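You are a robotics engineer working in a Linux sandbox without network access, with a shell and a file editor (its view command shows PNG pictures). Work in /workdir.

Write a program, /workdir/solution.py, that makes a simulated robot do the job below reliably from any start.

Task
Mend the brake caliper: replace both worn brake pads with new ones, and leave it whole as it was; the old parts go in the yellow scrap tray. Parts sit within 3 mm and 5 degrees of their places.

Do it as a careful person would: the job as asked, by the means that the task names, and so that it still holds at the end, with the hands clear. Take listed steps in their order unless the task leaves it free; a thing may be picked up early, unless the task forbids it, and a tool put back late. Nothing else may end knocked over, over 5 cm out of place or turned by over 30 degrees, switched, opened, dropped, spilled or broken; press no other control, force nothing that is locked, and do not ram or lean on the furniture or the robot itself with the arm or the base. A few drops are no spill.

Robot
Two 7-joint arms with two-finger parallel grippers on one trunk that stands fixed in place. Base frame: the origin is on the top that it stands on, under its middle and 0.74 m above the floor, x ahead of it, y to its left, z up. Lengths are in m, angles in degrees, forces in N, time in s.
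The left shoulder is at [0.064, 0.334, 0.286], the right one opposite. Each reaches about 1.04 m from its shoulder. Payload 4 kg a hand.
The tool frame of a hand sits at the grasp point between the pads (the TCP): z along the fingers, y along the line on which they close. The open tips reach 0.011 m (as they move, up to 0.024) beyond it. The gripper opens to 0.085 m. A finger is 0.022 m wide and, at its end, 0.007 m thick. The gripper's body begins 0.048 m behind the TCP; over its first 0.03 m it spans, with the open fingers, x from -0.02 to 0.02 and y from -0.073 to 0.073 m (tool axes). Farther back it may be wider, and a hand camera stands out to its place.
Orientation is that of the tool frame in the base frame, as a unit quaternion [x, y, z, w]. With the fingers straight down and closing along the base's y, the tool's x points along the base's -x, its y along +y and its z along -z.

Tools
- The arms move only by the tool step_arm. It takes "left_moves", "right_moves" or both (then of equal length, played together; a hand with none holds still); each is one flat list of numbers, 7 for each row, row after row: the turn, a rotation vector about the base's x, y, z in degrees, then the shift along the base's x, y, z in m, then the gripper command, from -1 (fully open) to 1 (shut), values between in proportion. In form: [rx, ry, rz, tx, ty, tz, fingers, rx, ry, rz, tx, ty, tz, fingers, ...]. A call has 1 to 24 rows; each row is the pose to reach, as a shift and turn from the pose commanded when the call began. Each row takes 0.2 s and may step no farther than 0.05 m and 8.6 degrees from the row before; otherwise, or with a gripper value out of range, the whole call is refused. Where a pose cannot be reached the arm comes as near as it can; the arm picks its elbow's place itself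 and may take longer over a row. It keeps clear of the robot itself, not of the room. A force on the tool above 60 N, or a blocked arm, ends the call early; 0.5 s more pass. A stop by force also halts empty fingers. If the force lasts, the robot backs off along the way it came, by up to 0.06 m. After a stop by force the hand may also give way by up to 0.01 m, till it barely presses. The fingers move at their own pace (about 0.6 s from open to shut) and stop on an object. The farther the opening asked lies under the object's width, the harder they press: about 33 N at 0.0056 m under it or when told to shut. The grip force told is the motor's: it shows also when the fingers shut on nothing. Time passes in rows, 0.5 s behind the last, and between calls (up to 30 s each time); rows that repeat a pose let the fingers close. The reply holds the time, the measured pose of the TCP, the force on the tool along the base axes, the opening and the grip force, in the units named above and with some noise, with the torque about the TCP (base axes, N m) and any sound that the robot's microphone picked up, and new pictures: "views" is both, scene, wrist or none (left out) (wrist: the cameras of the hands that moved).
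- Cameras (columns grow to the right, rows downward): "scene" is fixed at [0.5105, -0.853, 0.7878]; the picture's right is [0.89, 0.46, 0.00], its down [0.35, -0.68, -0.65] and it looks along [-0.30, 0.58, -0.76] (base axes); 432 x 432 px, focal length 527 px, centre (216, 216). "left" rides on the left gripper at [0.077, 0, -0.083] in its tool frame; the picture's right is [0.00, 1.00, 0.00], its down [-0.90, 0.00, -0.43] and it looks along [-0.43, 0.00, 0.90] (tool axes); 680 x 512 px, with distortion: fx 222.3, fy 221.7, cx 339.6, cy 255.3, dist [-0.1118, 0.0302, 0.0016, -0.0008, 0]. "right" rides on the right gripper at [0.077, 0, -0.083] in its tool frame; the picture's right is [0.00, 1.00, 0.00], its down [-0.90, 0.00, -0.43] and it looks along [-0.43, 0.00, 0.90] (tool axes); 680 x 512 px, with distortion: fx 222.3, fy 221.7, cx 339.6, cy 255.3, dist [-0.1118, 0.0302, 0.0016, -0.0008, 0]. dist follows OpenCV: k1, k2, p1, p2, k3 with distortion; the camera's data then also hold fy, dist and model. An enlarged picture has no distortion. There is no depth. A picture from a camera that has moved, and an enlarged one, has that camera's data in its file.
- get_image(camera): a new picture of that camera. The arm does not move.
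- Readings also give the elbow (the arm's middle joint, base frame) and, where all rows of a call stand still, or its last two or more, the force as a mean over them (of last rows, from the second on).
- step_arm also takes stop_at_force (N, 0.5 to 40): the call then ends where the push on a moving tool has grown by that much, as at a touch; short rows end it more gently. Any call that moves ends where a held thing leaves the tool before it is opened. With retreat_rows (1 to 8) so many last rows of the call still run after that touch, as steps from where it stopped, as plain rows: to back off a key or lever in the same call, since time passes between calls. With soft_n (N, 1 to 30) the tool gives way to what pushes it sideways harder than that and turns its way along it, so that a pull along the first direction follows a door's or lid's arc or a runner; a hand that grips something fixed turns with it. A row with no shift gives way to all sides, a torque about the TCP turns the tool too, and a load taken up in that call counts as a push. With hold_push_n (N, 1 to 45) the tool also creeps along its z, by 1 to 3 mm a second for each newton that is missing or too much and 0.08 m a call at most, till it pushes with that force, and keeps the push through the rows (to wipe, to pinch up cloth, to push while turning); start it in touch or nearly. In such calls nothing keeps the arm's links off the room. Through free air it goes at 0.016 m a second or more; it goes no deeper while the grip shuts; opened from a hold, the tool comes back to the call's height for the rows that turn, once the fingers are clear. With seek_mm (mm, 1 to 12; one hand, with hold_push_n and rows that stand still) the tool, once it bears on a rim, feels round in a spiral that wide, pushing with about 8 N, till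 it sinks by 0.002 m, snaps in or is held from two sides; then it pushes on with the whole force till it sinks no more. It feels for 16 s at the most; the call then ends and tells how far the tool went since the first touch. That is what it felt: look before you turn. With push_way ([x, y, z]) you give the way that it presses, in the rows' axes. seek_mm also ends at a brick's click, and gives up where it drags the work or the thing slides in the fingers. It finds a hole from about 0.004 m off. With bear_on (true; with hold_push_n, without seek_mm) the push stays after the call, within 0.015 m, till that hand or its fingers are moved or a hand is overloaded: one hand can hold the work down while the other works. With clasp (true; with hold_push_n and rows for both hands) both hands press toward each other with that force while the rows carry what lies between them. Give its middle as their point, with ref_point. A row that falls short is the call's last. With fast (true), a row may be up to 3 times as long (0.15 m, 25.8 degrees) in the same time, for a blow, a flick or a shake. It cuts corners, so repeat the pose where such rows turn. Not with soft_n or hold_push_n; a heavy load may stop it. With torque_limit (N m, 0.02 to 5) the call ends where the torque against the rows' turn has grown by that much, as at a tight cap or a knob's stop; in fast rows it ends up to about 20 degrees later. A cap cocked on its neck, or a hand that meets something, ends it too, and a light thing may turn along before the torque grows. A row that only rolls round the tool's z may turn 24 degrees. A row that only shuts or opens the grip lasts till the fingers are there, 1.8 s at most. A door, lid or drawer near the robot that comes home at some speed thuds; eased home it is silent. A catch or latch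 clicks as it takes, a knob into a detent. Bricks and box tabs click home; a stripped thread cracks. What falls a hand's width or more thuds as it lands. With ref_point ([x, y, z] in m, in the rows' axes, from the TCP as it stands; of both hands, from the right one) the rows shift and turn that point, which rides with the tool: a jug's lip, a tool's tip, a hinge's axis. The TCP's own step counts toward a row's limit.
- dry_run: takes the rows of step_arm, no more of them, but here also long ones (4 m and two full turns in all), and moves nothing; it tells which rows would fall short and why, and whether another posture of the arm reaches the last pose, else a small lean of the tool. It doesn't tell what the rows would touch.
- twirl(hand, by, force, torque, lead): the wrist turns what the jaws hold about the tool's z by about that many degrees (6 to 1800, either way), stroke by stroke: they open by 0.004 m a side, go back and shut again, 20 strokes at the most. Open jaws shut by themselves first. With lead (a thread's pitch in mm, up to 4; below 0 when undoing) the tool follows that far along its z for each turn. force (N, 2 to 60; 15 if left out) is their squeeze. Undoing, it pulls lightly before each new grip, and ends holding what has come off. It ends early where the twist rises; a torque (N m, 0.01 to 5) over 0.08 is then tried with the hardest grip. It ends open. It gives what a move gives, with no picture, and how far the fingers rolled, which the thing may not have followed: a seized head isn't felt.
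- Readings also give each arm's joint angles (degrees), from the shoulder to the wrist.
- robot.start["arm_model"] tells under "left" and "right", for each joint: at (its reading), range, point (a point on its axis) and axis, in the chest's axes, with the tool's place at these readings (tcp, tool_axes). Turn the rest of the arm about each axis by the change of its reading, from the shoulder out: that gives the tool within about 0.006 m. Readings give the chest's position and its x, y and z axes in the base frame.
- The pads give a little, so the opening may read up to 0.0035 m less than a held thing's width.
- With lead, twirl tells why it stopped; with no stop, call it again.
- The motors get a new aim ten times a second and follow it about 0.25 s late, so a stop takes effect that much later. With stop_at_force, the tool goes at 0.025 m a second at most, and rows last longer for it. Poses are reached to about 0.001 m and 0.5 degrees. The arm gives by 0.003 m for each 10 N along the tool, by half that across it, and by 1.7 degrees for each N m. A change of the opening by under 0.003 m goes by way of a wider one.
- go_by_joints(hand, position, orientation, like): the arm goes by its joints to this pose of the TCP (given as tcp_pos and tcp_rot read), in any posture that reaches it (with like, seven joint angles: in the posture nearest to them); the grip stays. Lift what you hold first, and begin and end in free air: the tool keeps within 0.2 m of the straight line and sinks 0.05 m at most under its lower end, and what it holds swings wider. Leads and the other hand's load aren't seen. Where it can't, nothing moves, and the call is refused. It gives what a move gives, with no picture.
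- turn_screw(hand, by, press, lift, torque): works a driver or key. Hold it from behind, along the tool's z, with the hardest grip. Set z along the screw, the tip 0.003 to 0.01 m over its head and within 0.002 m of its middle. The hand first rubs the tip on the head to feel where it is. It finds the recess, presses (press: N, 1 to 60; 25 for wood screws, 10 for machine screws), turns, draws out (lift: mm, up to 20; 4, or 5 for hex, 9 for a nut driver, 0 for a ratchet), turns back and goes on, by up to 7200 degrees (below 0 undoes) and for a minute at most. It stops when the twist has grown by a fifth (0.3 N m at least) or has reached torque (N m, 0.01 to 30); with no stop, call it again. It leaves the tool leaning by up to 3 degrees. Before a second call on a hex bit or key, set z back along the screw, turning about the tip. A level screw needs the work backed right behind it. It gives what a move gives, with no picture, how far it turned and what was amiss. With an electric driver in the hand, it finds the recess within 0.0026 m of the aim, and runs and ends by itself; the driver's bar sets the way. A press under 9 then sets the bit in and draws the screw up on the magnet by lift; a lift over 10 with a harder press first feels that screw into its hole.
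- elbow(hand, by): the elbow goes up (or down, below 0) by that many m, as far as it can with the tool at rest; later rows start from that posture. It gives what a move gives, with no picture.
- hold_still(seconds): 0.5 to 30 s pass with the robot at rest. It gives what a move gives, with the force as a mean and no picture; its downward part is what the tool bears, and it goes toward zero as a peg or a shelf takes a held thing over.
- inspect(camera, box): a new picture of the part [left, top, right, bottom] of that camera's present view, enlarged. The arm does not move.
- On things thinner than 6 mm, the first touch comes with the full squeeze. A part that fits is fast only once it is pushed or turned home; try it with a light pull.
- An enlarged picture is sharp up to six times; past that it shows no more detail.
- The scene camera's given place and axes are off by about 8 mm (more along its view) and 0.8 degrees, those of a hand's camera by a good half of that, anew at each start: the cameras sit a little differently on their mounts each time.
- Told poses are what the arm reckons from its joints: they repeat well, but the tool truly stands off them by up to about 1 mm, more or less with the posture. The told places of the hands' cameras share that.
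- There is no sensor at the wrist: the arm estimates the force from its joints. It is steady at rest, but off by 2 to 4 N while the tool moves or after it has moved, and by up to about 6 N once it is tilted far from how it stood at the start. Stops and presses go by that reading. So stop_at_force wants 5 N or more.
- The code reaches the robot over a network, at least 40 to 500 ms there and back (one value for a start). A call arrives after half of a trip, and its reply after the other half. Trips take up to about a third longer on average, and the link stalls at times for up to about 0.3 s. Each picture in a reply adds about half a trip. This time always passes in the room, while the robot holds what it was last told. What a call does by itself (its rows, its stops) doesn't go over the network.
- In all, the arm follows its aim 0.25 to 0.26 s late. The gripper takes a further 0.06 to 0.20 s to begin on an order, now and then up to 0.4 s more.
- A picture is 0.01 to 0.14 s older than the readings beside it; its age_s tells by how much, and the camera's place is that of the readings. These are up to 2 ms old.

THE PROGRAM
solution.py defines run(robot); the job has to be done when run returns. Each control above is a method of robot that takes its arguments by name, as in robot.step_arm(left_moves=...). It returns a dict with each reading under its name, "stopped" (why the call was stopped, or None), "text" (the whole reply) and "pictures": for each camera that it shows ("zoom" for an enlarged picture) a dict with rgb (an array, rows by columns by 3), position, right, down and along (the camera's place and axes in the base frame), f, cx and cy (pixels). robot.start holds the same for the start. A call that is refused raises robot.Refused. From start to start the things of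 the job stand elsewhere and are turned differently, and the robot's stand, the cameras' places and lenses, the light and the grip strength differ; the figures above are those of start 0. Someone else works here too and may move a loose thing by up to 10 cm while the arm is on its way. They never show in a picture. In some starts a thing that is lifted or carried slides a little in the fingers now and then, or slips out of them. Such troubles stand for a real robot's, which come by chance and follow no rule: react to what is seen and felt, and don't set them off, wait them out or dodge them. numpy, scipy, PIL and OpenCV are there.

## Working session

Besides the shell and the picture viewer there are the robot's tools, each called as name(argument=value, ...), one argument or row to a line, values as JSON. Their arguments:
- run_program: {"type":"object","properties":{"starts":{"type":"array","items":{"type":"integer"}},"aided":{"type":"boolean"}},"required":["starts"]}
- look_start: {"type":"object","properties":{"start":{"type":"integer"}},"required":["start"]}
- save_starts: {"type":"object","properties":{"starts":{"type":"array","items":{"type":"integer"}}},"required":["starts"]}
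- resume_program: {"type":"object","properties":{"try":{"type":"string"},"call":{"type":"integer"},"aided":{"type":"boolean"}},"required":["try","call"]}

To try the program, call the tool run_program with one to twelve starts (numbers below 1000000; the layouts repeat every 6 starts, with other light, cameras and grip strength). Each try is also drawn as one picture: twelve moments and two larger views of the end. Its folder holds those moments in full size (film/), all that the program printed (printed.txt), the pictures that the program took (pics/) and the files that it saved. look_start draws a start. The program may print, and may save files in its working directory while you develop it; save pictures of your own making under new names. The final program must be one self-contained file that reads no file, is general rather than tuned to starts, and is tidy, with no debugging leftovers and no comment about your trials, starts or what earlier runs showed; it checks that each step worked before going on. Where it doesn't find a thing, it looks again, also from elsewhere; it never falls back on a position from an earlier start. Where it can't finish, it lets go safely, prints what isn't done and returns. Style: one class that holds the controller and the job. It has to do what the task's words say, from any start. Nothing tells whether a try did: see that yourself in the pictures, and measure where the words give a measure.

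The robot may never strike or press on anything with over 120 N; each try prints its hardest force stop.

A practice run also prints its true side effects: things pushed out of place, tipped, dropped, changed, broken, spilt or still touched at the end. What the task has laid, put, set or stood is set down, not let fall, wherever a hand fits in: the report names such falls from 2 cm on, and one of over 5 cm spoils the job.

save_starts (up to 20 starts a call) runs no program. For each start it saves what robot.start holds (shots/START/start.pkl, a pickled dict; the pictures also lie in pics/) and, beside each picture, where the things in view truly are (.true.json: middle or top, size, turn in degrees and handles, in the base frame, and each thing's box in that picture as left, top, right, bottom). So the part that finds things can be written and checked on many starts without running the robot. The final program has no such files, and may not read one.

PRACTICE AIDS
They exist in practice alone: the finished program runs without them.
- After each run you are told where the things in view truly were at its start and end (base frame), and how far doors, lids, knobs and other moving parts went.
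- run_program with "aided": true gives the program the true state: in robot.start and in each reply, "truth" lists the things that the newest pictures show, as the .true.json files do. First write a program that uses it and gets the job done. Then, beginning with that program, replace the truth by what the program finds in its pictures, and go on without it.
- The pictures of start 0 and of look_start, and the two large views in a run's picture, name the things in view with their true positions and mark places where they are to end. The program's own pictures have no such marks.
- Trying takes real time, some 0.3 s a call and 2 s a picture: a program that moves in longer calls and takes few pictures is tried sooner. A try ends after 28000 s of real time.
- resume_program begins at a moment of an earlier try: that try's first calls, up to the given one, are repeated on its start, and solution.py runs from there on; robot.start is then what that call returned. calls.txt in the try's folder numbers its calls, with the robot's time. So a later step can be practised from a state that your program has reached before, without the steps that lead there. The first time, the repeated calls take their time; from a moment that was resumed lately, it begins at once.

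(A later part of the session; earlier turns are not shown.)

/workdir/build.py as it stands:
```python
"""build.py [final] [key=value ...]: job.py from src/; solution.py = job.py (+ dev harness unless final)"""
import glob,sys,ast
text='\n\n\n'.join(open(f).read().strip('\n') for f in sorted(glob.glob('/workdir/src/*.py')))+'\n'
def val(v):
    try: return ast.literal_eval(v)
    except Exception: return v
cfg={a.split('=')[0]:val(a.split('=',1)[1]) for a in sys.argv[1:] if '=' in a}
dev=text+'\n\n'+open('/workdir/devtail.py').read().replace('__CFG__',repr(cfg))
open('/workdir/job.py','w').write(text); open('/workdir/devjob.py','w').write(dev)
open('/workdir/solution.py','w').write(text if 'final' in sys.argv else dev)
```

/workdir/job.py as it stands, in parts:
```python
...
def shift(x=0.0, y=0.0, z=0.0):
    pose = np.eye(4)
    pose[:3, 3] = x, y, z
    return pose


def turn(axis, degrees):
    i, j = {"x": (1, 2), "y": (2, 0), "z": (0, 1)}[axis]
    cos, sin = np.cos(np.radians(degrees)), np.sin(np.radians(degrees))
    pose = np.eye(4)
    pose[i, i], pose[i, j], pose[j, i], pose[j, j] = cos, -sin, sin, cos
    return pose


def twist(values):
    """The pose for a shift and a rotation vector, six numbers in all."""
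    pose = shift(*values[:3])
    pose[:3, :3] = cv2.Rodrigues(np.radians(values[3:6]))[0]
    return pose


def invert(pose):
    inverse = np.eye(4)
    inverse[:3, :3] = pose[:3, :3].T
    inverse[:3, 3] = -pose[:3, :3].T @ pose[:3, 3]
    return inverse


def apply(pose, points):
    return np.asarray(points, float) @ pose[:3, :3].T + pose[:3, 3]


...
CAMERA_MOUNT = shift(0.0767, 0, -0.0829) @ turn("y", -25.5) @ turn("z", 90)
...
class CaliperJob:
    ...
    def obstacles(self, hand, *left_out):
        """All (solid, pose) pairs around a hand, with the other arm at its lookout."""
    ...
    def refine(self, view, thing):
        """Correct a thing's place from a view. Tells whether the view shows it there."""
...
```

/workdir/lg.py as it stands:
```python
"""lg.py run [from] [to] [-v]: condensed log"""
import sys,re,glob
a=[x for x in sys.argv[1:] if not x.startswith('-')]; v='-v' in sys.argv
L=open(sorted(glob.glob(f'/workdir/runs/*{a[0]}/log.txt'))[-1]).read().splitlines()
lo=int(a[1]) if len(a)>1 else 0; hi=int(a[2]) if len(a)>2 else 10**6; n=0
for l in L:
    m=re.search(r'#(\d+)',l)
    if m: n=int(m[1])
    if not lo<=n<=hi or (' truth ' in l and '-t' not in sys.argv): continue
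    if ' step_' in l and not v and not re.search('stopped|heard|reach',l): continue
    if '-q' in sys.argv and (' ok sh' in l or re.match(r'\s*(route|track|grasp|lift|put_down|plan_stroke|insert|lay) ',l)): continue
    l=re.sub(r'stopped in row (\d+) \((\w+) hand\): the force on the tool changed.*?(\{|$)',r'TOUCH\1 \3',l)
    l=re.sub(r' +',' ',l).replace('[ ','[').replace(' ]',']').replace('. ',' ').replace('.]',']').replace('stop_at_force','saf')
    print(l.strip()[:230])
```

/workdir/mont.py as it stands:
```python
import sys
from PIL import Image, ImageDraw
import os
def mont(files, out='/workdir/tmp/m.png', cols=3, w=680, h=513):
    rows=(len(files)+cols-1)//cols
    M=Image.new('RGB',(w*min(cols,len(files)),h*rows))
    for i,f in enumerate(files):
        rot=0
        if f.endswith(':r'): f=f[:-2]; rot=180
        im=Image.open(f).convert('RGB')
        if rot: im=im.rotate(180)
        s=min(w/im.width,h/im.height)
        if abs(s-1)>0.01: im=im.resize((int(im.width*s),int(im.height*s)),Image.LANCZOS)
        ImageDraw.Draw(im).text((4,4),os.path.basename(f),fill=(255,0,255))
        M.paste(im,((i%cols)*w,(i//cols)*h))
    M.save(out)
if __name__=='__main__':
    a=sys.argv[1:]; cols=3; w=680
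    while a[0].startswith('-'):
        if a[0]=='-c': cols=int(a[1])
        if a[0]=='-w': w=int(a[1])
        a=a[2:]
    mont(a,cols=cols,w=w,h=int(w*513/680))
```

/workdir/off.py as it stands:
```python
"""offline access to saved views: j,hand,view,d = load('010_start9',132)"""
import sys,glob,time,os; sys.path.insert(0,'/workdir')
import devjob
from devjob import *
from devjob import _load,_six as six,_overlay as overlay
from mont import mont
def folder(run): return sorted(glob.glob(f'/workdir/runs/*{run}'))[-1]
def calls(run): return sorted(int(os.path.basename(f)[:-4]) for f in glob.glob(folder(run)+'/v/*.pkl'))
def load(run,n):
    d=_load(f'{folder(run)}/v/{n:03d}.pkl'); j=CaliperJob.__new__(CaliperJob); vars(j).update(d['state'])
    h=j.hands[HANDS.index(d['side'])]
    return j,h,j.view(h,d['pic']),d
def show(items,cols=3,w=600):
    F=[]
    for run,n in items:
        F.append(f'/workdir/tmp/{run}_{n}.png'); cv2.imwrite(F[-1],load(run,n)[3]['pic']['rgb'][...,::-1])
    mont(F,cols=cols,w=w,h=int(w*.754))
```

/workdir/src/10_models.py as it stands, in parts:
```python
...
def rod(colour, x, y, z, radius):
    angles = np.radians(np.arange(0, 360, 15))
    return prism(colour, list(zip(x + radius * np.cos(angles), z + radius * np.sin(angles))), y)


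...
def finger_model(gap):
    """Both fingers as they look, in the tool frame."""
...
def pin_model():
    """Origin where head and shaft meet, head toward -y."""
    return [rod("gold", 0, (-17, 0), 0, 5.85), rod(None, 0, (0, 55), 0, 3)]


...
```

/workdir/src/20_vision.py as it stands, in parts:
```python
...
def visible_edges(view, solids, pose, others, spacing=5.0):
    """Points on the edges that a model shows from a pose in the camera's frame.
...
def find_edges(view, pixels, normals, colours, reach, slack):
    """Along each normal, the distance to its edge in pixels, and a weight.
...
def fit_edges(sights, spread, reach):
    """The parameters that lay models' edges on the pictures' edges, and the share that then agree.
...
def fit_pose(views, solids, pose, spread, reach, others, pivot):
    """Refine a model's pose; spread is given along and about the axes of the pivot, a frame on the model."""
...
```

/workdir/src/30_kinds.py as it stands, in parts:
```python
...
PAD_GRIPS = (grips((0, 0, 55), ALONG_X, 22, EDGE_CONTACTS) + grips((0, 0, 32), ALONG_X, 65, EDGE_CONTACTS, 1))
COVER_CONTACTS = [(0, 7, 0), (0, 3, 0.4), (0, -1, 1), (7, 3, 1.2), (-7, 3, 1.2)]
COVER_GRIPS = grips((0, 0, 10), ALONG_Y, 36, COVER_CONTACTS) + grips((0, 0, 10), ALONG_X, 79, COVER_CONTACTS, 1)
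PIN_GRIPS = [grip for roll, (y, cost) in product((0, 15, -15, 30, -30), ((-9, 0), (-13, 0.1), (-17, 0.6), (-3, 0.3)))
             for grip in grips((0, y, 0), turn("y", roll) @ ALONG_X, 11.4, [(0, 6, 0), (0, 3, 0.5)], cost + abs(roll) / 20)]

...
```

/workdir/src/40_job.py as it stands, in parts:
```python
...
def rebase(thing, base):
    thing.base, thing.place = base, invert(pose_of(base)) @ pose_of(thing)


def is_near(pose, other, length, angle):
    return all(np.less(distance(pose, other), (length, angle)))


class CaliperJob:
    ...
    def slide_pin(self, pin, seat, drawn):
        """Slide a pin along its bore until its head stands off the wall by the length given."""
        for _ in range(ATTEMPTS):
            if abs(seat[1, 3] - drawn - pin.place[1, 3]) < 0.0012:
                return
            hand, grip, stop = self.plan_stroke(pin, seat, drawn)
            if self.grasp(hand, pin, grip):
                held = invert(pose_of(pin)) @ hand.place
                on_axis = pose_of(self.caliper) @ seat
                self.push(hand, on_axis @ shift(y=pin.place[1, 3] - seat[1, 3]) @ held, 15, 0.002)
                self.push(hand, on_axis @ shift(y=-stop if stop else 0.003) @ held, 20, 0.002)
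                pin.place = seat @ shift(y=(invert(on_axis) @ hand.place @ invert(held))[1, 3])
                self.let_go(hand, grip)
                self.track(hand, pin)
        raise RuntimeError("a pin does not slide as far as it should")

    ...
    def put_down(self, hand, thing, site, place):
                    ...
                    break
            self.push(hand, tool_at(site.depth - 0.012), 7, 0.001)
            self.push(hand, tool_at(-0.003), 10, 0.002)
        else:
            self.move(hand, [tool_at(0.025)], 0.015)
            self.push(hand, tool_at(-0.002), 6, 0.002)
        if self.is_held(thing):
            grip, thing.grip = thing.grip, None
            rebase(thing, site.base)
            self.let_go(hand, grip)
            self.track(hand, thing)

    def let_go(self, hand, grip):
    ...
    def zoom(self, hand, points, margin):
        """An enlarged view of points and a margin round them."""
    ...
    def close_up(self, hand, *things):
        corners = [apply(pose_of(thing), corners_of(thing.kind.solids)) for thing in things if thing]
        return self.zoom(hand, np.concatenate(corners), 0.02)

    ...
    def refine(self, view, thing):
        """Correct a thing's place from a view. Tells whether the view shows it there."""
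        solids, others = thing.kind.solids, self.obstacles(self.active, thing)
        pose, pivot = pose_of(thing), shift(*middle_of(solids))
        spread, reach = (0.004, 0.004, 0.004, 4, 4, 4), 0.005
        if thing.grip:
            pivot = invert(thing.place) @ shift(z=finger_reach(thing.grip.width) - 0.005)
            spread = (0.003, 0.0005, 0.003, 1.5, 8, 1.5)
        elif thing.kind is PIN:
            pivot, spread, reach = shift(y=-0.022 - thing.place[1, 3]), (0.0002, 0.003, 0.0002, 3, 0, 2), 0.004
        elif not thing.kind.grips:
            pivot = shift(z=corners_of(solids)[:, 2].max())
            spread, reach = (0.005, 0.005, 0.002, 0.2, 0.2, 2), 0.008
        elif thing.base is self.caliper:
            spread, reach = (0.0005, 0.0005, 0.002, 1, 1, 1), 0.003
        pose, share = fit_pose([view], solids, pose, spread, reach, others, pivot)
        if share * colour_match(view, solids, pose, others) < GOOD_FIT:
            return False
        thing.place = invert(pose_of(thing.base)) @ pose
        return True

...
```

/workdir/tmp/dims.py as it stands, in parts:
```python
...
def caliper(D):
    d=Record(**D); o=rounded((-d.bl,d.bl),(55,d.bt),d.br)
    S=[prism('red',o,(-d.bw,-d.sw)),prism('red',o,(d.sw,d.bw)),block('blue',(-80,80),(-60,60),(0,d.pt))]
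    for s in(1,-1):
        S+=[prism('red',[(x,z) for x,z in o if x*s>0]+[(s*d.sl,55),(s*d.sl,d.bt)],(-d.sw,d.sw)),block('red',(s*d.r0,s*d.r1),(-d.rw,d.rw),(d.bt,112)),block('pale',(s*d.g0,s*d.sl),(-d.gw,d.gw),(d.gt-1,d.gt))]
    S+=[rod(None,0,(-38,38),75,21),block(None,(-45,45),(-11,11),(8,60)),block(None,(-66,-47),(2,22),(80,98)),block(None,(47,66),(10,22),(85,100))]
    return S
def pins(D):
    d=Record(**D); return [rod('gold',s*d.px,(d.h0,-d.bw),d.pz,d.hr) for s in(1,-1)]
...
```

View /workdir/tmp/m.png

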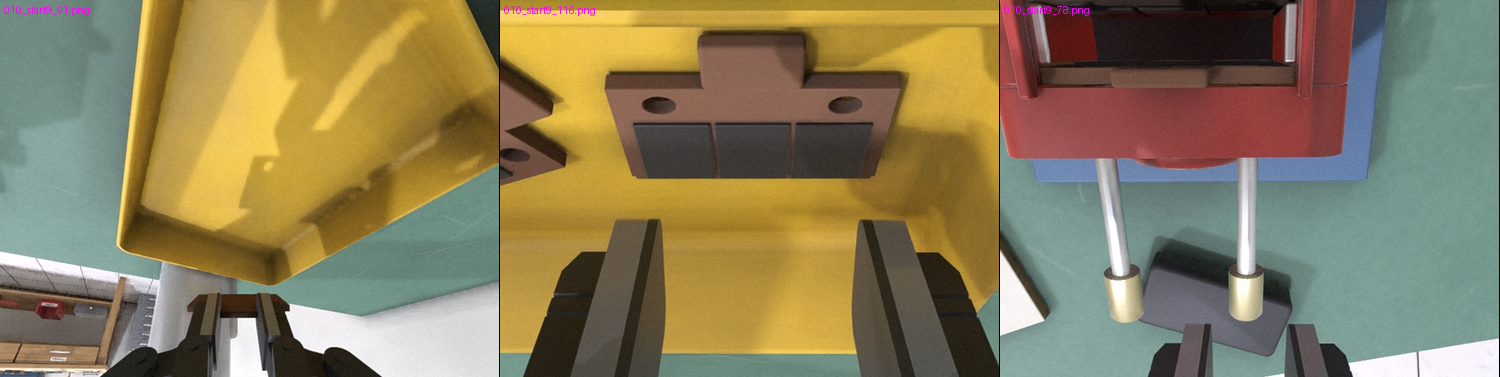

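```bash
cd /workdir && grep -n "def " src/20_vision.py | tr '\n' ' ' | cut -c1-1500
```

```text
19:def likeness(rgb, colour): 25:    def within(x, span, softness): 36:def colour_gains(images): 47:def told_pose(picture): 54:def make_view(picture, gains, pose, screens=()): 62:def to_pixels(view, points): 74:def project(view, points): 78:def to_rays(view, pixels): 86:def on_level(view, pixels, height): 92:def in_picture(view, pixels, border=0): 97:def sample(image, pixels): 102:def cast(scene, rays): 116:def scene_in_camera(view, solids, pose, others): 122:def visible_edges(view, solids, pose, others, spacing=5.0): 161:def colour_steps(view, pixels, normals, colours, reach): 183:def find_edges(view, pixels, normals, colours, reach, slack): 200:def fit_edges(sights, spread, reach): 225:        def misses(values): 237:def fit_pose(views, solids, pose, spread, reach, others, pivot): 241:    def placer(view): 249:def pixel_grid(low, high, count): 253:def colour_match(view, solids, pose, others): 268:def blobs(view, colour, level, least_area, others): 282:def match_templates(view, solids, attitudes, point, level, others): 
```

```bash
cd /workdir && cat > ed.py <<'E'
def sub(f,*pairs):
    f='/workdir/'+f; s=open(f).read()
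    for a,b in zip(pairs[::2],pairs[1::2]):
        assert s.count(a)==1,(s.count(a),a); s=s.replace(a,b)
    open(f,'w').write(s)
def func(f,name,new):
    """replace def/method `name` by the text new ('' deletes)"""
    import re
    f='/workdir/'+f; L=open(f).read().split('\n')
    i=next(k for k,l in enumerate(L) if re.match(r'( {4})?def '+name+r'\(',l)); ind=len(L[i])-len(L[i].lstrip())
    j=next((k for k in range(i+1,len(L)) if L[k].strip() and len(L[k])-len(L[k].lstrip())<=ind),len(L))
    if L[i-1].strip().startswith('@'): i-=1
    if new:
        while not L[j-1].strip(): j-=1
    L[i:j]=new.strip('\n').split('\n') if new else []
    open(f,'w').write('\n'.join(L))
E
python3 - <<'E'
from off import *
import pickle
r='010_start9'; eyes=pickle.load(open('tmp/eyes.pkl','rb'))
S=[]
for n in calls(r)[:2]:
    j,h,v,d=load(r,n); v.screens=[]; S.append((v,finger_model(h.gap),lambda v:invert(CAMERA_MOUNT@twist(v)),()))
x,sh=fit_edges(S,[.005]*3+[.5]*3,.008)
for e in (CAMERA_MOUNT@twist(x),load(r,52)[1].mount):
    E=e@invert(eyes[1]); print(six(invert(CAMERA_MOUNT)@e),sh,(apply(E,[0,0,.02])-[0,0,.02])*1000,(apply(E,[0,0,.08])-[0,0,.08])*1000)
print(six(invert(CAMERA_MOUNT)@eyes[1]))
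# shaft radius
for n in (52,65,69,78,104):
    j,h,v,d=load(r,n); j.caliper.place=shift(.321,.2112)@turn('z',169.1); j.refine(v,j.caliper)
    p=j.pins[0 if n==52 else 1]; out=[]
    for rad in (2.75,3,3.25,3.5):
        sol=[rod("gold",0,(-17,0),0,5.85),rod("grey",0,(0,55),0,rad)]
        P=j.caliper.place@shift(np.sign(p.place[0,3])*.021,-.022,.098)@turn('x',4)@shift(y=-.047)
        Q,sh=fit_pose([v],sol,P,(.0003,.002,.0002,1,0,3),.005,j.obstacles(h,p),shift(y=.047))
        pts,px,nn,col=visible_edges(v,sol,invert(v.pose)@Q,j.obstacles(h,p)); off,w=find_edges(v,px,nn,col,4,2)
        k=(pts[:,1]>.002)&(w>.1); sg=np.where(col[:,0]=='grey',1,-1)
        out.append((round(sh,2),round(float(np.median((off*sg)[k])),1)))
    print(n,out,six(invert(j.caliper.place)@Q))
E
```

```text
[-2.3  1.6  1.9 -0.2  0.3 -0.2] 0.9842615012106537 [-0.   0.  -0.1] [-0.4  0.  -0.1]
[-2.3  1.8  1.9 -0.2  0.3 -0.2] 0.9842615012106537 [-0.   0.  -0.1] [-0.3 -0.  -0.1]
[-2.4  2.2  1.9  0.1  0.3 -0.2]
52 [(0.87, 0.1), (0.83, -1.2), (0.74, -1.4), (0.73, -2.4)] [-20.5 -68.9  94.7   4.   -0.    0.3]
65 [(0.84, -0.5), (0.84, -2.0), (0.79, -1.4), (0.78, -2.1)] [ 20.6 -70.5  94.3   4.4   0.   -0.3]
69 [(0.97, -0.1), (0.91, -1.2), (0.73, -2.1), (0.64, -2.2)] [ 20.8 -70.5  93.9   4.8   0.   -0.7]
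78 [(1.0, -0.2), (0.93, -1.2), (0.73, -2.2), (0.65, -2.2)] [ 20.4 -69.3  94.2   4.6   0.   -1.3]
104 [(0.88, 0.4), (1.0, -0.1), (0.88, -0.7), (0.62, -0.4)] [ 19.3 -68.5  94.7   4.    0.1  -1.8]
```

```bash
cd /workdir && python3 - <<'E'
from ed import *
sub('src/10_models.py','rod(None, 0, (0, 55), 0, 3)','rod("grey", 0, (0, 55), 0, 2.75)')
func('src/20_vision.py','told_pose','')
sub('src/30_kinds.py','[(0, 6, 0), (0, 3, 0.5)]','[(0, 5, 0), (0, 3, 0.4)]',
'''COVER_CONTACTS =''','''for each in PAD_GRIPS:  # a pad that the hand's camera sees edge on is hard to measure
    each.cost += 20 * max(0.04 - abs((each.pose @ CAMERA_MOUNT)[1, 3]), 0)
COVER_CONTACTS =''')
open('src/30_kinds.py','a').write('''

def drawn_out(seat, length):
    """The place of a pin that is drawn out of its seat. Once it is clear of the pads it sags in the wall."""
    return seat @ shift(y=0.008) @ turn("x", np.interp(length, (0.012, 0.036), (0, 4.2))) @ shift(y=-0.008 - length)
''')
sub('src/40_job.py','''                pin.place = seat @ shift(y=(invert(on_axis) @ hand.place @ invert(held))[1, 3])
''','''                pin.place = drawn_out(seat, max(-(invert(on_axis) @ hand.place @ invert(held))[1, 3], 0))
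''','< 0.0012:','< 0.002:',
'(0.0002, 0.003, 0.0002, 3, 0, 2), 0.004','(0.0002, 0.002, 0.0001, 0.3, 0, 3), 0.005',
'''            rebase(thing, site.base)
''','''            rebase(thing, site.base)
            if site.depth and is_near(thing.place, place, 0.008, 6):
                thing.place = place
''',
'''        return self.zoom(hand, np.concatenate(corners), 0.02)''','''        return self.zoom(hand, np.concatenate(corners), 0.03)''')
E
python3 build.py "truth=['pin','brake pad','cover']" resume=/workdir/runs/010_start9/c/6.pkl
```

```text
(no output)
```

resume_program(
  try="010_start9",
  call=118,
  aided=true,
)

```text
start 9: the program crashed; ended at 176 s after 0 calls; force stops 0; side effects: none; picture: runs/011_start9/film.png
truly, at the start (base frame, m): brake caliper middle [0.32, 0.211, 0.056], turned 169.0 degrees; new brake pad middle [0.559, 0.261, 0.039], turned -171.0 degrees; new brake pad middle [0.572, 0.172, 0.039], turned -171.0 degrees; pad pin middle [0.344, 0.218, 0.098], turned 169.0 degrees; pad pin middle [0.302, 0.226, 0.098], turned 169.0 degrees; dust cover middle [0.32, 0.211, 0.116], turned 169.0 degrees; yellow scrap tray top [0.064, 0.166, 0.004], turned 178.0 degrees; brake caliper leaflet middle [0.319, -0.088, 0.133], turned 174.0 degrees; brake pad board middle [0.567, 0.209, 0.016], turned -171.0 degrees
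truly, at the end (base frame, m): brake caliper middle [0.32, 0.211, 0.056], turned 169.0 degrees; new brake pad middle [0.559, 0.261, 0.039], turned -171.0 degrees; new brake pad middle [0.572, 0.172, 0.039], turned -171.0 degrees; pad pin middle [0.35, 0.257, 0.096], turned 168.0 degrees; pad pin middle [0.31, 0.264, 0.096], turned 168.0 degrees; dust cover middle [0.341, 0.339, 0.01], turned 150.0 degrees; worn brake pad middle [0.067, 0.203, 0.007], turned -153.0 degrees; worn brake pad middle [0.066, 0.125, 0.007], turned -92.0 degrees; yellow scrap tray top [0.063, 0.166, 0.004], turned 178.0 degrees; yellow scrap tray middle [0.063, 0.166, 0.02], turned 178.0 degrees; brake caliper leaflet middle [0.319, -0.088, 0.133], turned 174.0 degrees
Traceback (most recent call last):
  File "solution.py", line 1322, in run
    if 'arm_model' in robot.start: job = CaliperJob(proxy)
                                         ~~~~~~~~~~^^^^^^^
  File "solution.py", line 726, in __init__
    lens=robot.start["pictures"][side]) for side in HANDS]
         ~~~~~~~~~~~~~~~~~~~~~~~^^^^^^
KeyError: 'left'
```

```bash
cd /workdir && python3 lg.py 011_start9 | grep -v '^track\|^route\|^grasp' | cut -c1-170
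```

```text
(no output)
```

```bash
cd /workdir && sed -i "s/if 'arm_model' in robot.start: job/if 'resume' not in _CFG: job/" devtail.py && python3 build.py "truth=['pin','brake pad','cover']" resume=/workdir/runs/010_start9/c/6.pkl; wc -l src/*
```

```text
   85 src/00_head.py
  133 src/10_models.py
   96 src/15_arms.py
  310 src/20_vision.py
   55 src/30_kinds.py
  539 src/40_job.py
 1218 total
```

resume_program(
  try="010_start9",
  call=118,
  aided=true,
)

```text
start 9: the program ran to its end; ended at 422 s after 168 calls; force stops 0; side effects: none; picture: runs/012_start9/film.png
truly, at the start (base frame, m): brake caliper middle [0.32, 0.211, 0.056], turned 169.0 degrees; new brake pad middle [0.559, 0.261, 0.039], turned -171.0 degrees; new brake pad middle [0.572, 0.172, 0.039], turned -171.0 degrees; pad pin middle [0.344, 0.218, 0.098], turned 169.0 degrees; pad pin middle [0.302, 0.226, 0.098], turned 169.0 degrees; dust cover middle [0.32, 0.211, 0.116], turned 169.0 degrees; yellow scrap tray top [0.064, 0.166, 0.004], turned 178.0 degrees; brake caliper leaflet middle [0.319, -0.088, 0.133], turned 174.0 degrees; brake pad board middle [0.567, 0.209, 0.016], turned -171.0 degrees
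truly, at the end (base frame, m): brake caliper middle [0.32, 0.211, 0.056], turned 169.0 degrees; new brake pad middle [0.32, 0.205, 0.09], turned 169.0 degrees; new brake pad middle [0.321, 0.218, 0.09], turned -11.0 degrees; pad pin middle [0.354, 0.263, 0.092], turned 163.0 degrees; pad pin middle [0.31, 0.264, 0.096], turned 168.0 degrees; dust cover middle [0.341, 0.339, 0.01], turned 150.0 degrees; worn brake pad middle [0.067, 0.203, 0.007], turned -153.0 degrees; worn brake pad middle [0.066, 0.125, 0.007], turned -92.0 degrees; yellow scrap tray top [0.063, 0.166, 0.004], turned 178.0 degrees; brake caliper leaflet middle [0.319, -0.088, 0.133], turned 174.0 degrees
Stopped: a pin does not slide as far as it should. Not done: push the first pin home; push the second pin home; put the cover back on.
```

```bash
cd /workdir && python3 lg.py 012_start9 | grep -v '^track\|^route\|^grasp' | cut -c1-170
```

```text
#119 hold_0 r t=177.3 p=[359.7 -249.7 469.4] F=[-0.3 0.2 -0.1] gap=85.2 q=[40 0 26 77 0 104 -14] seconds=0.5
=== STEP 6 after call 119: set the first new pad in
-> left grip [-0 -0 71.3 -127.3 127.3 0] 0.022 cost 0.0 z [-0.3 -0.5 -100] to caliper [0 9.2 60 0 0 0] z [0.2 0.1 -100] cpu 0.0
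#124 refine pad board ok sh=0.98 cm=0.99 d=[-1.7 0.5 0.9 0.2 0 -0.1] place=[567.3 208.7 0.6 -0.3 -0.7 -171.5]
#124 refine new pad ok sh=0.91 cm=0.89 d=[-0.2 0.2 -0.8 -0.2 0.4 0.2] place=[-0.2 -50 8.2 -0.2 0.4 0.2]
#126 refine pad board ok sh=1.00 cm=0.99 d=[0.1 -0.1 -0.1 0 0.1 0.1] place=[567.2 208.8 0.5 -0.2 -0.7 -171.5]
#126 refine new pad ok sh=0.90 cm=0.95 d=[0 0.1 0.2 0.2 -0.1 -0.1] place=[-0.2 -49.9 8.4 -0 0.4 0.1]
lift left new pad
#130 refine new pad ok sh=0.85 cm=0.98 d=[0.8 1 0.6 1.4 -0.3 -0.3] place=[-0.7 -0.2 70.4 -126.9 125.9 -1.1]
-> left grip [0.3 1 70.4 126.9 -125.9 1.1] 0.022 cost 0.0 z [0.9 -0.8 -100] to caliper [0 9.2 60 0 0 0] z [1.3 2.3 -100] cpu 0.0
put_down left new pad
#133 refine new pad ok sh=0.87 cm=0.95 d=[-0 0.1 -0.1 -0 0.1 0.1] place=[-0.8 -0.2 70.5 -126.9 126 -1.2]
#133 refine caliper ok sh=0.87 cm=0.94 d=[-0.3 -1 0.1 0.1 0 0.1] place=[321.4 210.7 0.2 -0.2 0 169.2]
#135 refine new pad ok sh=0.83 cm=0.68 d=[0.1 -0.1 0.1 -0.1 -0.1 0] place=[-0.7 -0.2 70.5 -126.9 126 -0.9]
#135 refine caliper ok sh=0.84 cm=0.93 d=[0.1 0.1 -0.3 -0 -0.1 0.1] place=[321.3 210.6 -0.1 -0.1 0 169.2]
#137 refine new pad ok sh=0.82 cm=0.63 d=[-0 0 0 0.1 -0 -0.1] place=[-0.7 -0.2 70.5 -126.9 125.9 -1]
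#137 refine caliper ok sh=0.84 cm=0.92 d=[0.2 0.2 0.2 -0 -0 -0] place=[321 210.4 0.1 -0.1 -0 169.2]
#139 refine new pad ok sh=0.82 cm=0.71 d=[0 -0 -0 -0.1 -0 0.1] place=[-0.7 -0.2 70.5 -126.8 126.1 -0.9]
#139 refine caliper ok sh=0.85 cm=0.91 d=[-0.1 -0.3 -0.1 -0 0 0] place=[321.2 210.7 -0.1 -0.1 -0.1 169.2]
#141 refine new pad ok sh=0.79 cm=0.71 d=[-0 0 0 0 0 -0] place=[-0.7 -0.2 70.5 -126.9 126.1 -0.9]
#141 refine caliper ok sh=0.84 cm=0.92 d=[0.1 0 0.1 -0 -0 -0] place=[321.1 210.7 0 -0.1 -0.1 169.2]
#147 refine caliper ok sh=0.94 cm=0.89 d=[-0.4 -0.3 0.3 -0.1 0.1 -0] place=[321.5 210.9 0.3 -0.3 -0.2 169.1]
#147 refine new pad ok sh=0.90 cm=0.94 d=[-0.2 0.1 -0.6 0.1 -0.1 0.2] place=[-0.2 9.3 59.4 0.1 -0.1 0.2]
-> put_down cpu 4.8
=== STEP 7 after call 147: set the second new pad in
-> left grip [-0 -0 71.3 -127.3 -127.3 -0] 0.022 cost 0.0 z [-0.1 -0.9 -100] to caliper [-0 -9.2 60 0 0 180] z [0.4 0.2 -100] cpu 0.0
#151 refine pad board ok sh=0.89 cm=0.98 d=[-0 -1.2 -0.5 -0.4 -0 0.3] place=[567.1 210 0 -0.2 -0.2 -171.2]
#151 refine new pad ok sh=0.90 cm=0.86 d=[-0 -0.1 -0.6 -0 0.2 -0] place=[-0 39.7 8.4 -0 0.2 -0]
#153 refine pad board ok sh=0.94 cm=0.99 d=[-0.3 -0.2 0.1 -0.1 0 -0.1] place=[567.3 210.3 0.1 -0.2 -0 -171.3]
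#153 refine new pad ok sh=0.90 cm=0.87 d=[-0 0.1 0.2 0.1 0.1 -0] place=[-0.1 39.8 8.7 0.1 0.3 -0.1]
lift left new pad
#157 refine new pad ok sh=0.82 cm=0.94 d=[-0.2 0.2 0.1 0.1 -0.1 -0.1] place=[0 -0.1 70.4 -126.9 -127.2 0.1]
-> left grip [-0.1 0.3 70.4 126.9 127.2 -0.1] 0.022 cost 0.0 z [-0.2 0.1 -100] to caliper [-0 -9.2 60 0 0 180] z [0.6 -0.3 -100] cpu 0.0
put_down left new pad
#161 refine new pad ok sh=0.85 cm=1.00 d=[0 0.4 -5 0.5 0 0.1] place=[0.5 -0.1 75.4 -126.8 -126.8 0.6]
#161 refine caliper ok sh=0.92 cm=0.98 d=[0.1 0.9 -0.1 0.3 -0 0.1] place=[321.3 210.1 0.2 -0.2 0.2 169.3]
#163 refine new pad ok sh=0.90 cm=0.99 d=[0.1 0.1 -0 0.1 -0.1 -0.1] place=[0.5 -0.1 75.4 -126.6 -126.9 0.8]
#163 refine caliper ok sh=0.95 cm=0.98 d=[0.3 0.2 0.2 0.1 -0.1 -0.2] place=[320.9 209.9 0.4 -0.1 0.3 169.1]
#165 refine new pad ok sh=0.89 cm=1.00 d=[-0 -0 0 -0 0 -0] place=[0.5 -0.1 75.4 -126.6 -126.9 0.7]
#165 refine caliper ok sh=0.97 cm=0.97 d=[-0.5 0.3 -0.2 0.1 0.1 0] place=[321.3 209.6 0.3 -0.2 0.5 169.1]
#167 refine new pad ok sh=0.86 cm=1.00 d=[-0 0 0 0 0 -0] place=[0.5 -0.1 75.4 -126.6 -126.9 0.7]
#167 refine caliper ok sh=0.97 cm=0.97 d=[-0.1 0.1 0 0.1 0 -0] place=[321.4 209.4 0.3 -0.3 0.6 169.1]
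#169 refine new pad ok sh=0.90 cm=0.99 d=[0 -0 -0 0 -0.1 0] place=[0.5 -0.1 75.4 -126.7 -126.9 0.8]
#169 refine caliper ok sh=0.97 cm=0.98 d=[0.6 -0.1 -0 0.1 -0.1 0] place=[320.8 209.6 0.3 -0.1 0.7 169.1]
#175 refine caliper ok sh=0.93 cm=0.93 d=[-0.4 -0.7 0.2 -0.2 0.1 0.1] place=[321.3 210.2 0.5 -0.2 0.4 169.1]
#175 refine new pad ok sh=1.00 cm=0.89 d=[-0.1 0.5 0.6 1 -0.1 0.2] place=[0.1 -9.7 60.6 -0.2 -1.6 -179.8]
-> put_down cpu 3.9
=== STEP 8 after call 175: push the first pin home
plan_stroke pin
-> left [-0 -13 21.5 -127.3 127.3 0] z [0 0 -100] cost 0.5 0.0 cpu 0.3
#179 refine caliper ok sh=0.84 cm=0.97 d=[0.8 0.6 0.9 0.4 -0.1 0.1] place=[320.5 209.8 1.4 0 0.9 169.3]
#179 refine pin ok sh=0.77 cm=0.73 d=[-1 -1.7 -0.1 0.1 -0 -0.9] place=[-21.5 -70.8 97.2 0.9 0 -0.4]
#181 refine caliper ok sh=0.85 cm=0.98 d=[-0.1 0 0.3 0.2 0.1 0] place=[320.6 209.8 1.7 -0 1.2 169.3]
#181 refine pin ok sh=0.77 cm=0.73 d=[-0 0.1 -0.1 0.1 0 0.2] place=[-21.5 -70.7 97.2 1 0 -0.2]
-> grasp False cpu 1.2
plan_stroke pin
-> left [-0 -13 21.5 -127.3 -127.3 -0] z [0 0 -100] cost 0.5 0.0 cpu 0.3
#189 refine caliper ok sh=0.89 cm=0.90 d=[-0.6 -2 -1.7 -0.9 0 -0] place=[321.5 211.6 -0.1 -0.2 -0.2 169.3]
#189 refine pin ok sh=0.93 cm=0.85 d=[-0.1 2.8 -0.1 0.1 -0 -0] place=[-21.6 -67.9 97.1 1 0 -0.3]
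#191 refine caliper ok sh=0.89 cm=0.87 d=[0.4 -0.2 0 -0.1 -0 -0] place=[321.2 211.9 -0 -0.2 -0.3 169.3]
#191 refine pin ok sh=0.90 cm=0.89 d=[-0 0.5 -0 0 -0 -0] place=[-21.7 -67.4 97.1 1.1 0 -0.3]
-> grasp False cpu 1.2
plan_stroke pin
-> left [-0 -13 21.5 -127.3 -127.3 -0] z [0 0 -100] cost 0.5 0.0 cpu 0.3
#197 refine caliper ok sh=0.89 cm=0.91 d=[-0.5 -0.1 -0 0 0.1 -0.1] place=[321.6 211.8 -0 -0.3 -0.3 169.1]
#197 refine pin ok sh=0.90 cm=0.85 d=[-0.7 -0.7 -0 0 -0 -0.7] place=[-22.3 -68.1 97.1 1.1 0 -0.9]
#199 refine caliper ok sh=0.88 cm=0.87 d=[0.2 0.2 0.1 0 -0.1 0.1] place=[321.4 211.6 0.1 -0.2 -0.2 169.3]
#199 refine pin ok sh=0.85 cm=0.88 d=[-0 0.5 -0 0 -0 0] place=[-22.3 -67.7 97.1 1.1 0 -0.9]
-> grasp False cpu 1.3
plan_stroke pin
-> left [-0 -13 21.5 -127.3 127.3 0] z [0 0 -100] cost 0.5 0.0 cpu 0.4
#207 refine caliper ok sh=0.85 cm=0.95 d=[0.4 1.5 0.7 0.5 -0.1 -0.2] place=[320.8 210.2 0.8 -0.1 0.5 169.1]
#207 refine pin ok sh=0.76 cm=0.71 d=[-0.6 -1.6 -0 0 -0 -0.9] place=[-23 -69.3 97 1.2 0 -1.8]
#209 refine caliper ok sh=0.87 cm=0.96 d=[-0.2 0.5 0.6 0.3 -0 0.2] place=[320.8 209.7 1.5 -0 1 169.3]
#209 refine pin ok sh=0.72 cm=0.73 d=[-0.2 -3.7 -0.1 0.2 -0 -0] place=[-23.3 -73 96.8 1.3 0 -1.9]
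-> grasp False cpu 1.4
plan_stroke pin
-> left [-0 -13 21.5 -127.3 127.3 0] z [0 0 -100] cost 0.5 0.0 cpu 0.4
#215 refine caliper ok sh=0.87 cm=0.98 d=[0.2 -0.1 0.1 0.2 -0 -0.1] place=[320.6 209.8 1.6 0 1.3 169.2]
#215 refine pin ok sh=0.83 cm=0.73 d=[0 -0.7 -0.1 0.1 -0 0.1] place=[-23.3 -73.7 96.6 1.4 0 -1.7]
#217 refine caliper ok sh=0.87 cm=0.98 d=[-0.1 0.1 0.1 0.1 -0 0] place=[320.7 209.7 1.7 0 1.4 169.2]
#217 refine pin ok sh=0.83 cm=0.72 d=[0 -0 -0.1 0.1 -0 0.1] place=[-23.3 -73.7 96.6 1.5 0 -1.6]
-> grasp False cpu 1.4
plan_stroke pin
-> left [-0 -13 21.5 -127.3 127.3 0] z [0 0 -100] cost 0.5 0.0 cpu 0.3
#223 refine caliper ok sh=0.85 cm=0.96 d=[-0.6 -0.2 -0.1 0 0.1 0.1] place=[321.2 209.7 1.6 -0.2 1.4 169.3]
#223 refine pin ok sh=0.77 cm=0.74 d=[-0.5 -1.3 -0.1 0.1 -0 -0.7] place=[-23.9 -75 96.4 1.6 0 -2.3]
#225 refine caliper ok sh=0.89 cm=0.98 d=[0.5 -0 0.2 0 -0.1 -0] place=[320.7 209.9 1.8 -0.1 1.5 169.3]
#225 refine pin ok sh=0.65 cm=0.71 d=[-0.2 -0.1 -0.1 0.1 -0 -0.1] place=[-24.1 -75.1 96.3 1.7 0 -2.4]
-> grasp False cpu 1.3
plan_stroke pin
-> left [-0 -13 21.5 -127.3 127.3 0] z [0 0 -100] cost 0.5 0.0 cpu 0.3
#231 refine caliper ok sh=0.85 cm=0.98 d=[0.1 0.3 0 0.1 -0.1 -0] place=[320.6 209.7 1.9 0 1.6 169.2]
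#231 refine pin ok sh=0.78 cm=0.75 d=[-0.1 -1 -0.1 0.1 -0 -0.1] place=[-24.2 -76.1 96.2 1.8 0 -2.5]
#233 refine caliper ok sh=0.85 cm=0.97 d=[0.1 0.2 -0 0 0 -0] place=[320.6 209.4 1.9 0 1.6 169.2]
#233 refine pin ok sh=0.67 cm=0.71 d=[-0 -0.2 -0.1 0.1 -0 0.2] place=[-24.2 -76.3 96.1 1.9 0 -2.3]
-> grasp False cpu 1.2
plan_stroke pin
-> left [-0 -13 21.5 -127.3 -127.3 -0] z [0 0 -100] cost 0.5 0.0 cpu 0.3
#241 refine caliper ok sh=0.89 cm=0.89 d=[-0.3 -2.1 -1.5 -1 -0 -0] place=[321.2 211.4 0.3 -0.1 0.2 169.2]
#241 refine pin ok sh=0.73 cm=0.82 d=[0.5 0.3 -0 0 -0 -0] place=[-23.7 -76 96.1 1.9 0 -2.3]
#243 refine caliper ok sh=0.89 cm=0.92 d=[-0 -0.2 -0.3 -0.2 -0 0] place=[321.3 211.6 -0 -0.1 -0.1 169.2]
#243 refine pin ok sh=0.80 cm=0.83 d=[-0.2 0.3 -0 0 -0 -0.5] place=[-23.9 -75.7 96.1 1.9 0 -2.8]
-> grasp False cpu 1.2
plan_stroke pin
-> left [-0 -13 21.5 -127.3 -127.3 -0] z [0 0 -100] cost 0.5 0.0 cpu 0.3
#249 refine caliper ok sh=0.89 cm=0.90 d=[-0.1 -0.4 -0 -0.1 0.1 -0.2] place=[321.4 211.9 -0 -0.3 -0.3 169.1]
#249 refine pin ok sh=0.84 cm=0.82 d=[-0.3 -0.1 -0 0 -0 -0.6] place=[-24.2 -75.8 96.1 1.9 0 -3.4]
#251 refine caliper ok sh=0.91 cm=0.89 d=[0.1 0 0.2 0 -0.1 0.2] place=[321.3 211.9 0.2 -0.2 -0.3 169.2]
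#251 refine pin ok sh=0.88 cm=0.87 d=[0 2.7 -0.1 0.1 -0 -0] place=[-24 -73.1 96.1 2 0 -3.4]
-> grasp False cpu 1.1
plan_stroke pin
-> left [-0 -13 21.5 -127.3 127.3 0] z [0 0 -100] cost 0.5 0.0 cpu 0.3
#259 refine caliper ok sh=0.77 cm=0.95 d=[0.2 2 1 0.5 -0 -0.1] place=[320.7 210 1.1 -0.1 0.5 169.1]
#259 refine pin ok sh=0.64 cm=0.69 d=[0.9 -0.5 -0.1 0.1 0 1.2] place=[-23.2 -73.7 96 2.1 0 -2.2]
#261 refine caliper ok sh=0.81 cm=0.96 d=[-0.1 -0.1 0.1 0.3 0.1 -0] place=[320.8 210.1 1.3 -0.1 0.9 169.1]
#261 refine pin ok sh=0.72 cm=0.73 d=[-0.2 -3 -0.2 0.2 -0 0] place=[-23.5 -76.7 95.7 2.2 0 -2.2]
-> grasp False cpu 1.3
plan_stroke pin
-> left [-0 -13 21.5 -127.3 -127.3 -0] z [0 0 -100] cost 0.5 0.0 cpu 0.3
#269 refine caliper ok sh=0.88 cm=0.89 d=[-0.3 -1.5 -1 -0.6 0 0.1] place=[321.4 211.5 0.2 -0.2 -0 169.2]
#269 refine pin ok sh=0.73 cm=0.83 d=[-0.2 0.9 -0.1 0.1 -0 -0.6] place=[-23.7 -75.8 95.7 2.3 0 -2.8]
#271 refine caliper ok sh=0.90 cm=0.91 d=[0.3 -0.4 -0 -0.1 -0 -0] place=[321.3 212 0.2 -0.2 -0.2 169.2]
#271 refine pin ok sh=0.89 cm=0.86 d=[0 2.1 -0 0 -0 -0] place=[-23.5 -73.7 95.7 2.3 0 -2.8]
-> grasp False cpu 1.2
plan_stroke pin
-> left [-0 -13 21.5 -127.3 127.3 0] z [0 0 -100] cost 0.5 0.0 cpu 0.3
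#279 refine caliper ok sh=0.80 cm=0.95 d=[0.1 1.9 0.9 0.5 -0.1 -0] place=[320.8 210.1 1.1 0 0.5 169.1]
#279 refine pin ok sh=0.71 cm=0.70 d=[0.1 -1.1 -0.1 0.1 -0 0.2] place=[-23.4 -74.8 95.6 2.4 0 -2.6]
#281 refine caliper ok sh=0.78 cm=0.97 d=[0.2 -0.1 0.2 0.3 0 0] place=[320.6 210.2 1.3 0 0.9 169.2]
#281 refine pin ok sh=0.58 cm=0.72 d=[-0.3 -1.5 -0.1 0.1 -0 -0.2] place=[-23.8 -76.2 95.4 2.5 0 -2.9]
-> grasp False cpu 1.2
```

```bash
cd /workdir && ls && wc -l src/*
```

```text
__pycache__
build.py
dbg.py
devjob.py
devtail.py
ed.py
job.py
kin.py
lg.py
mont.py
off.py
pics
runs
shots
solution.py
src
start0
tmp
xlib.py
   85 src/00_head.py
  133 src/10_models.py
   96 src/15_arms.py
  310 src/20_vision.py
   55 src/30_kinds.py
  539 src/40_job.py
 1218 total
```

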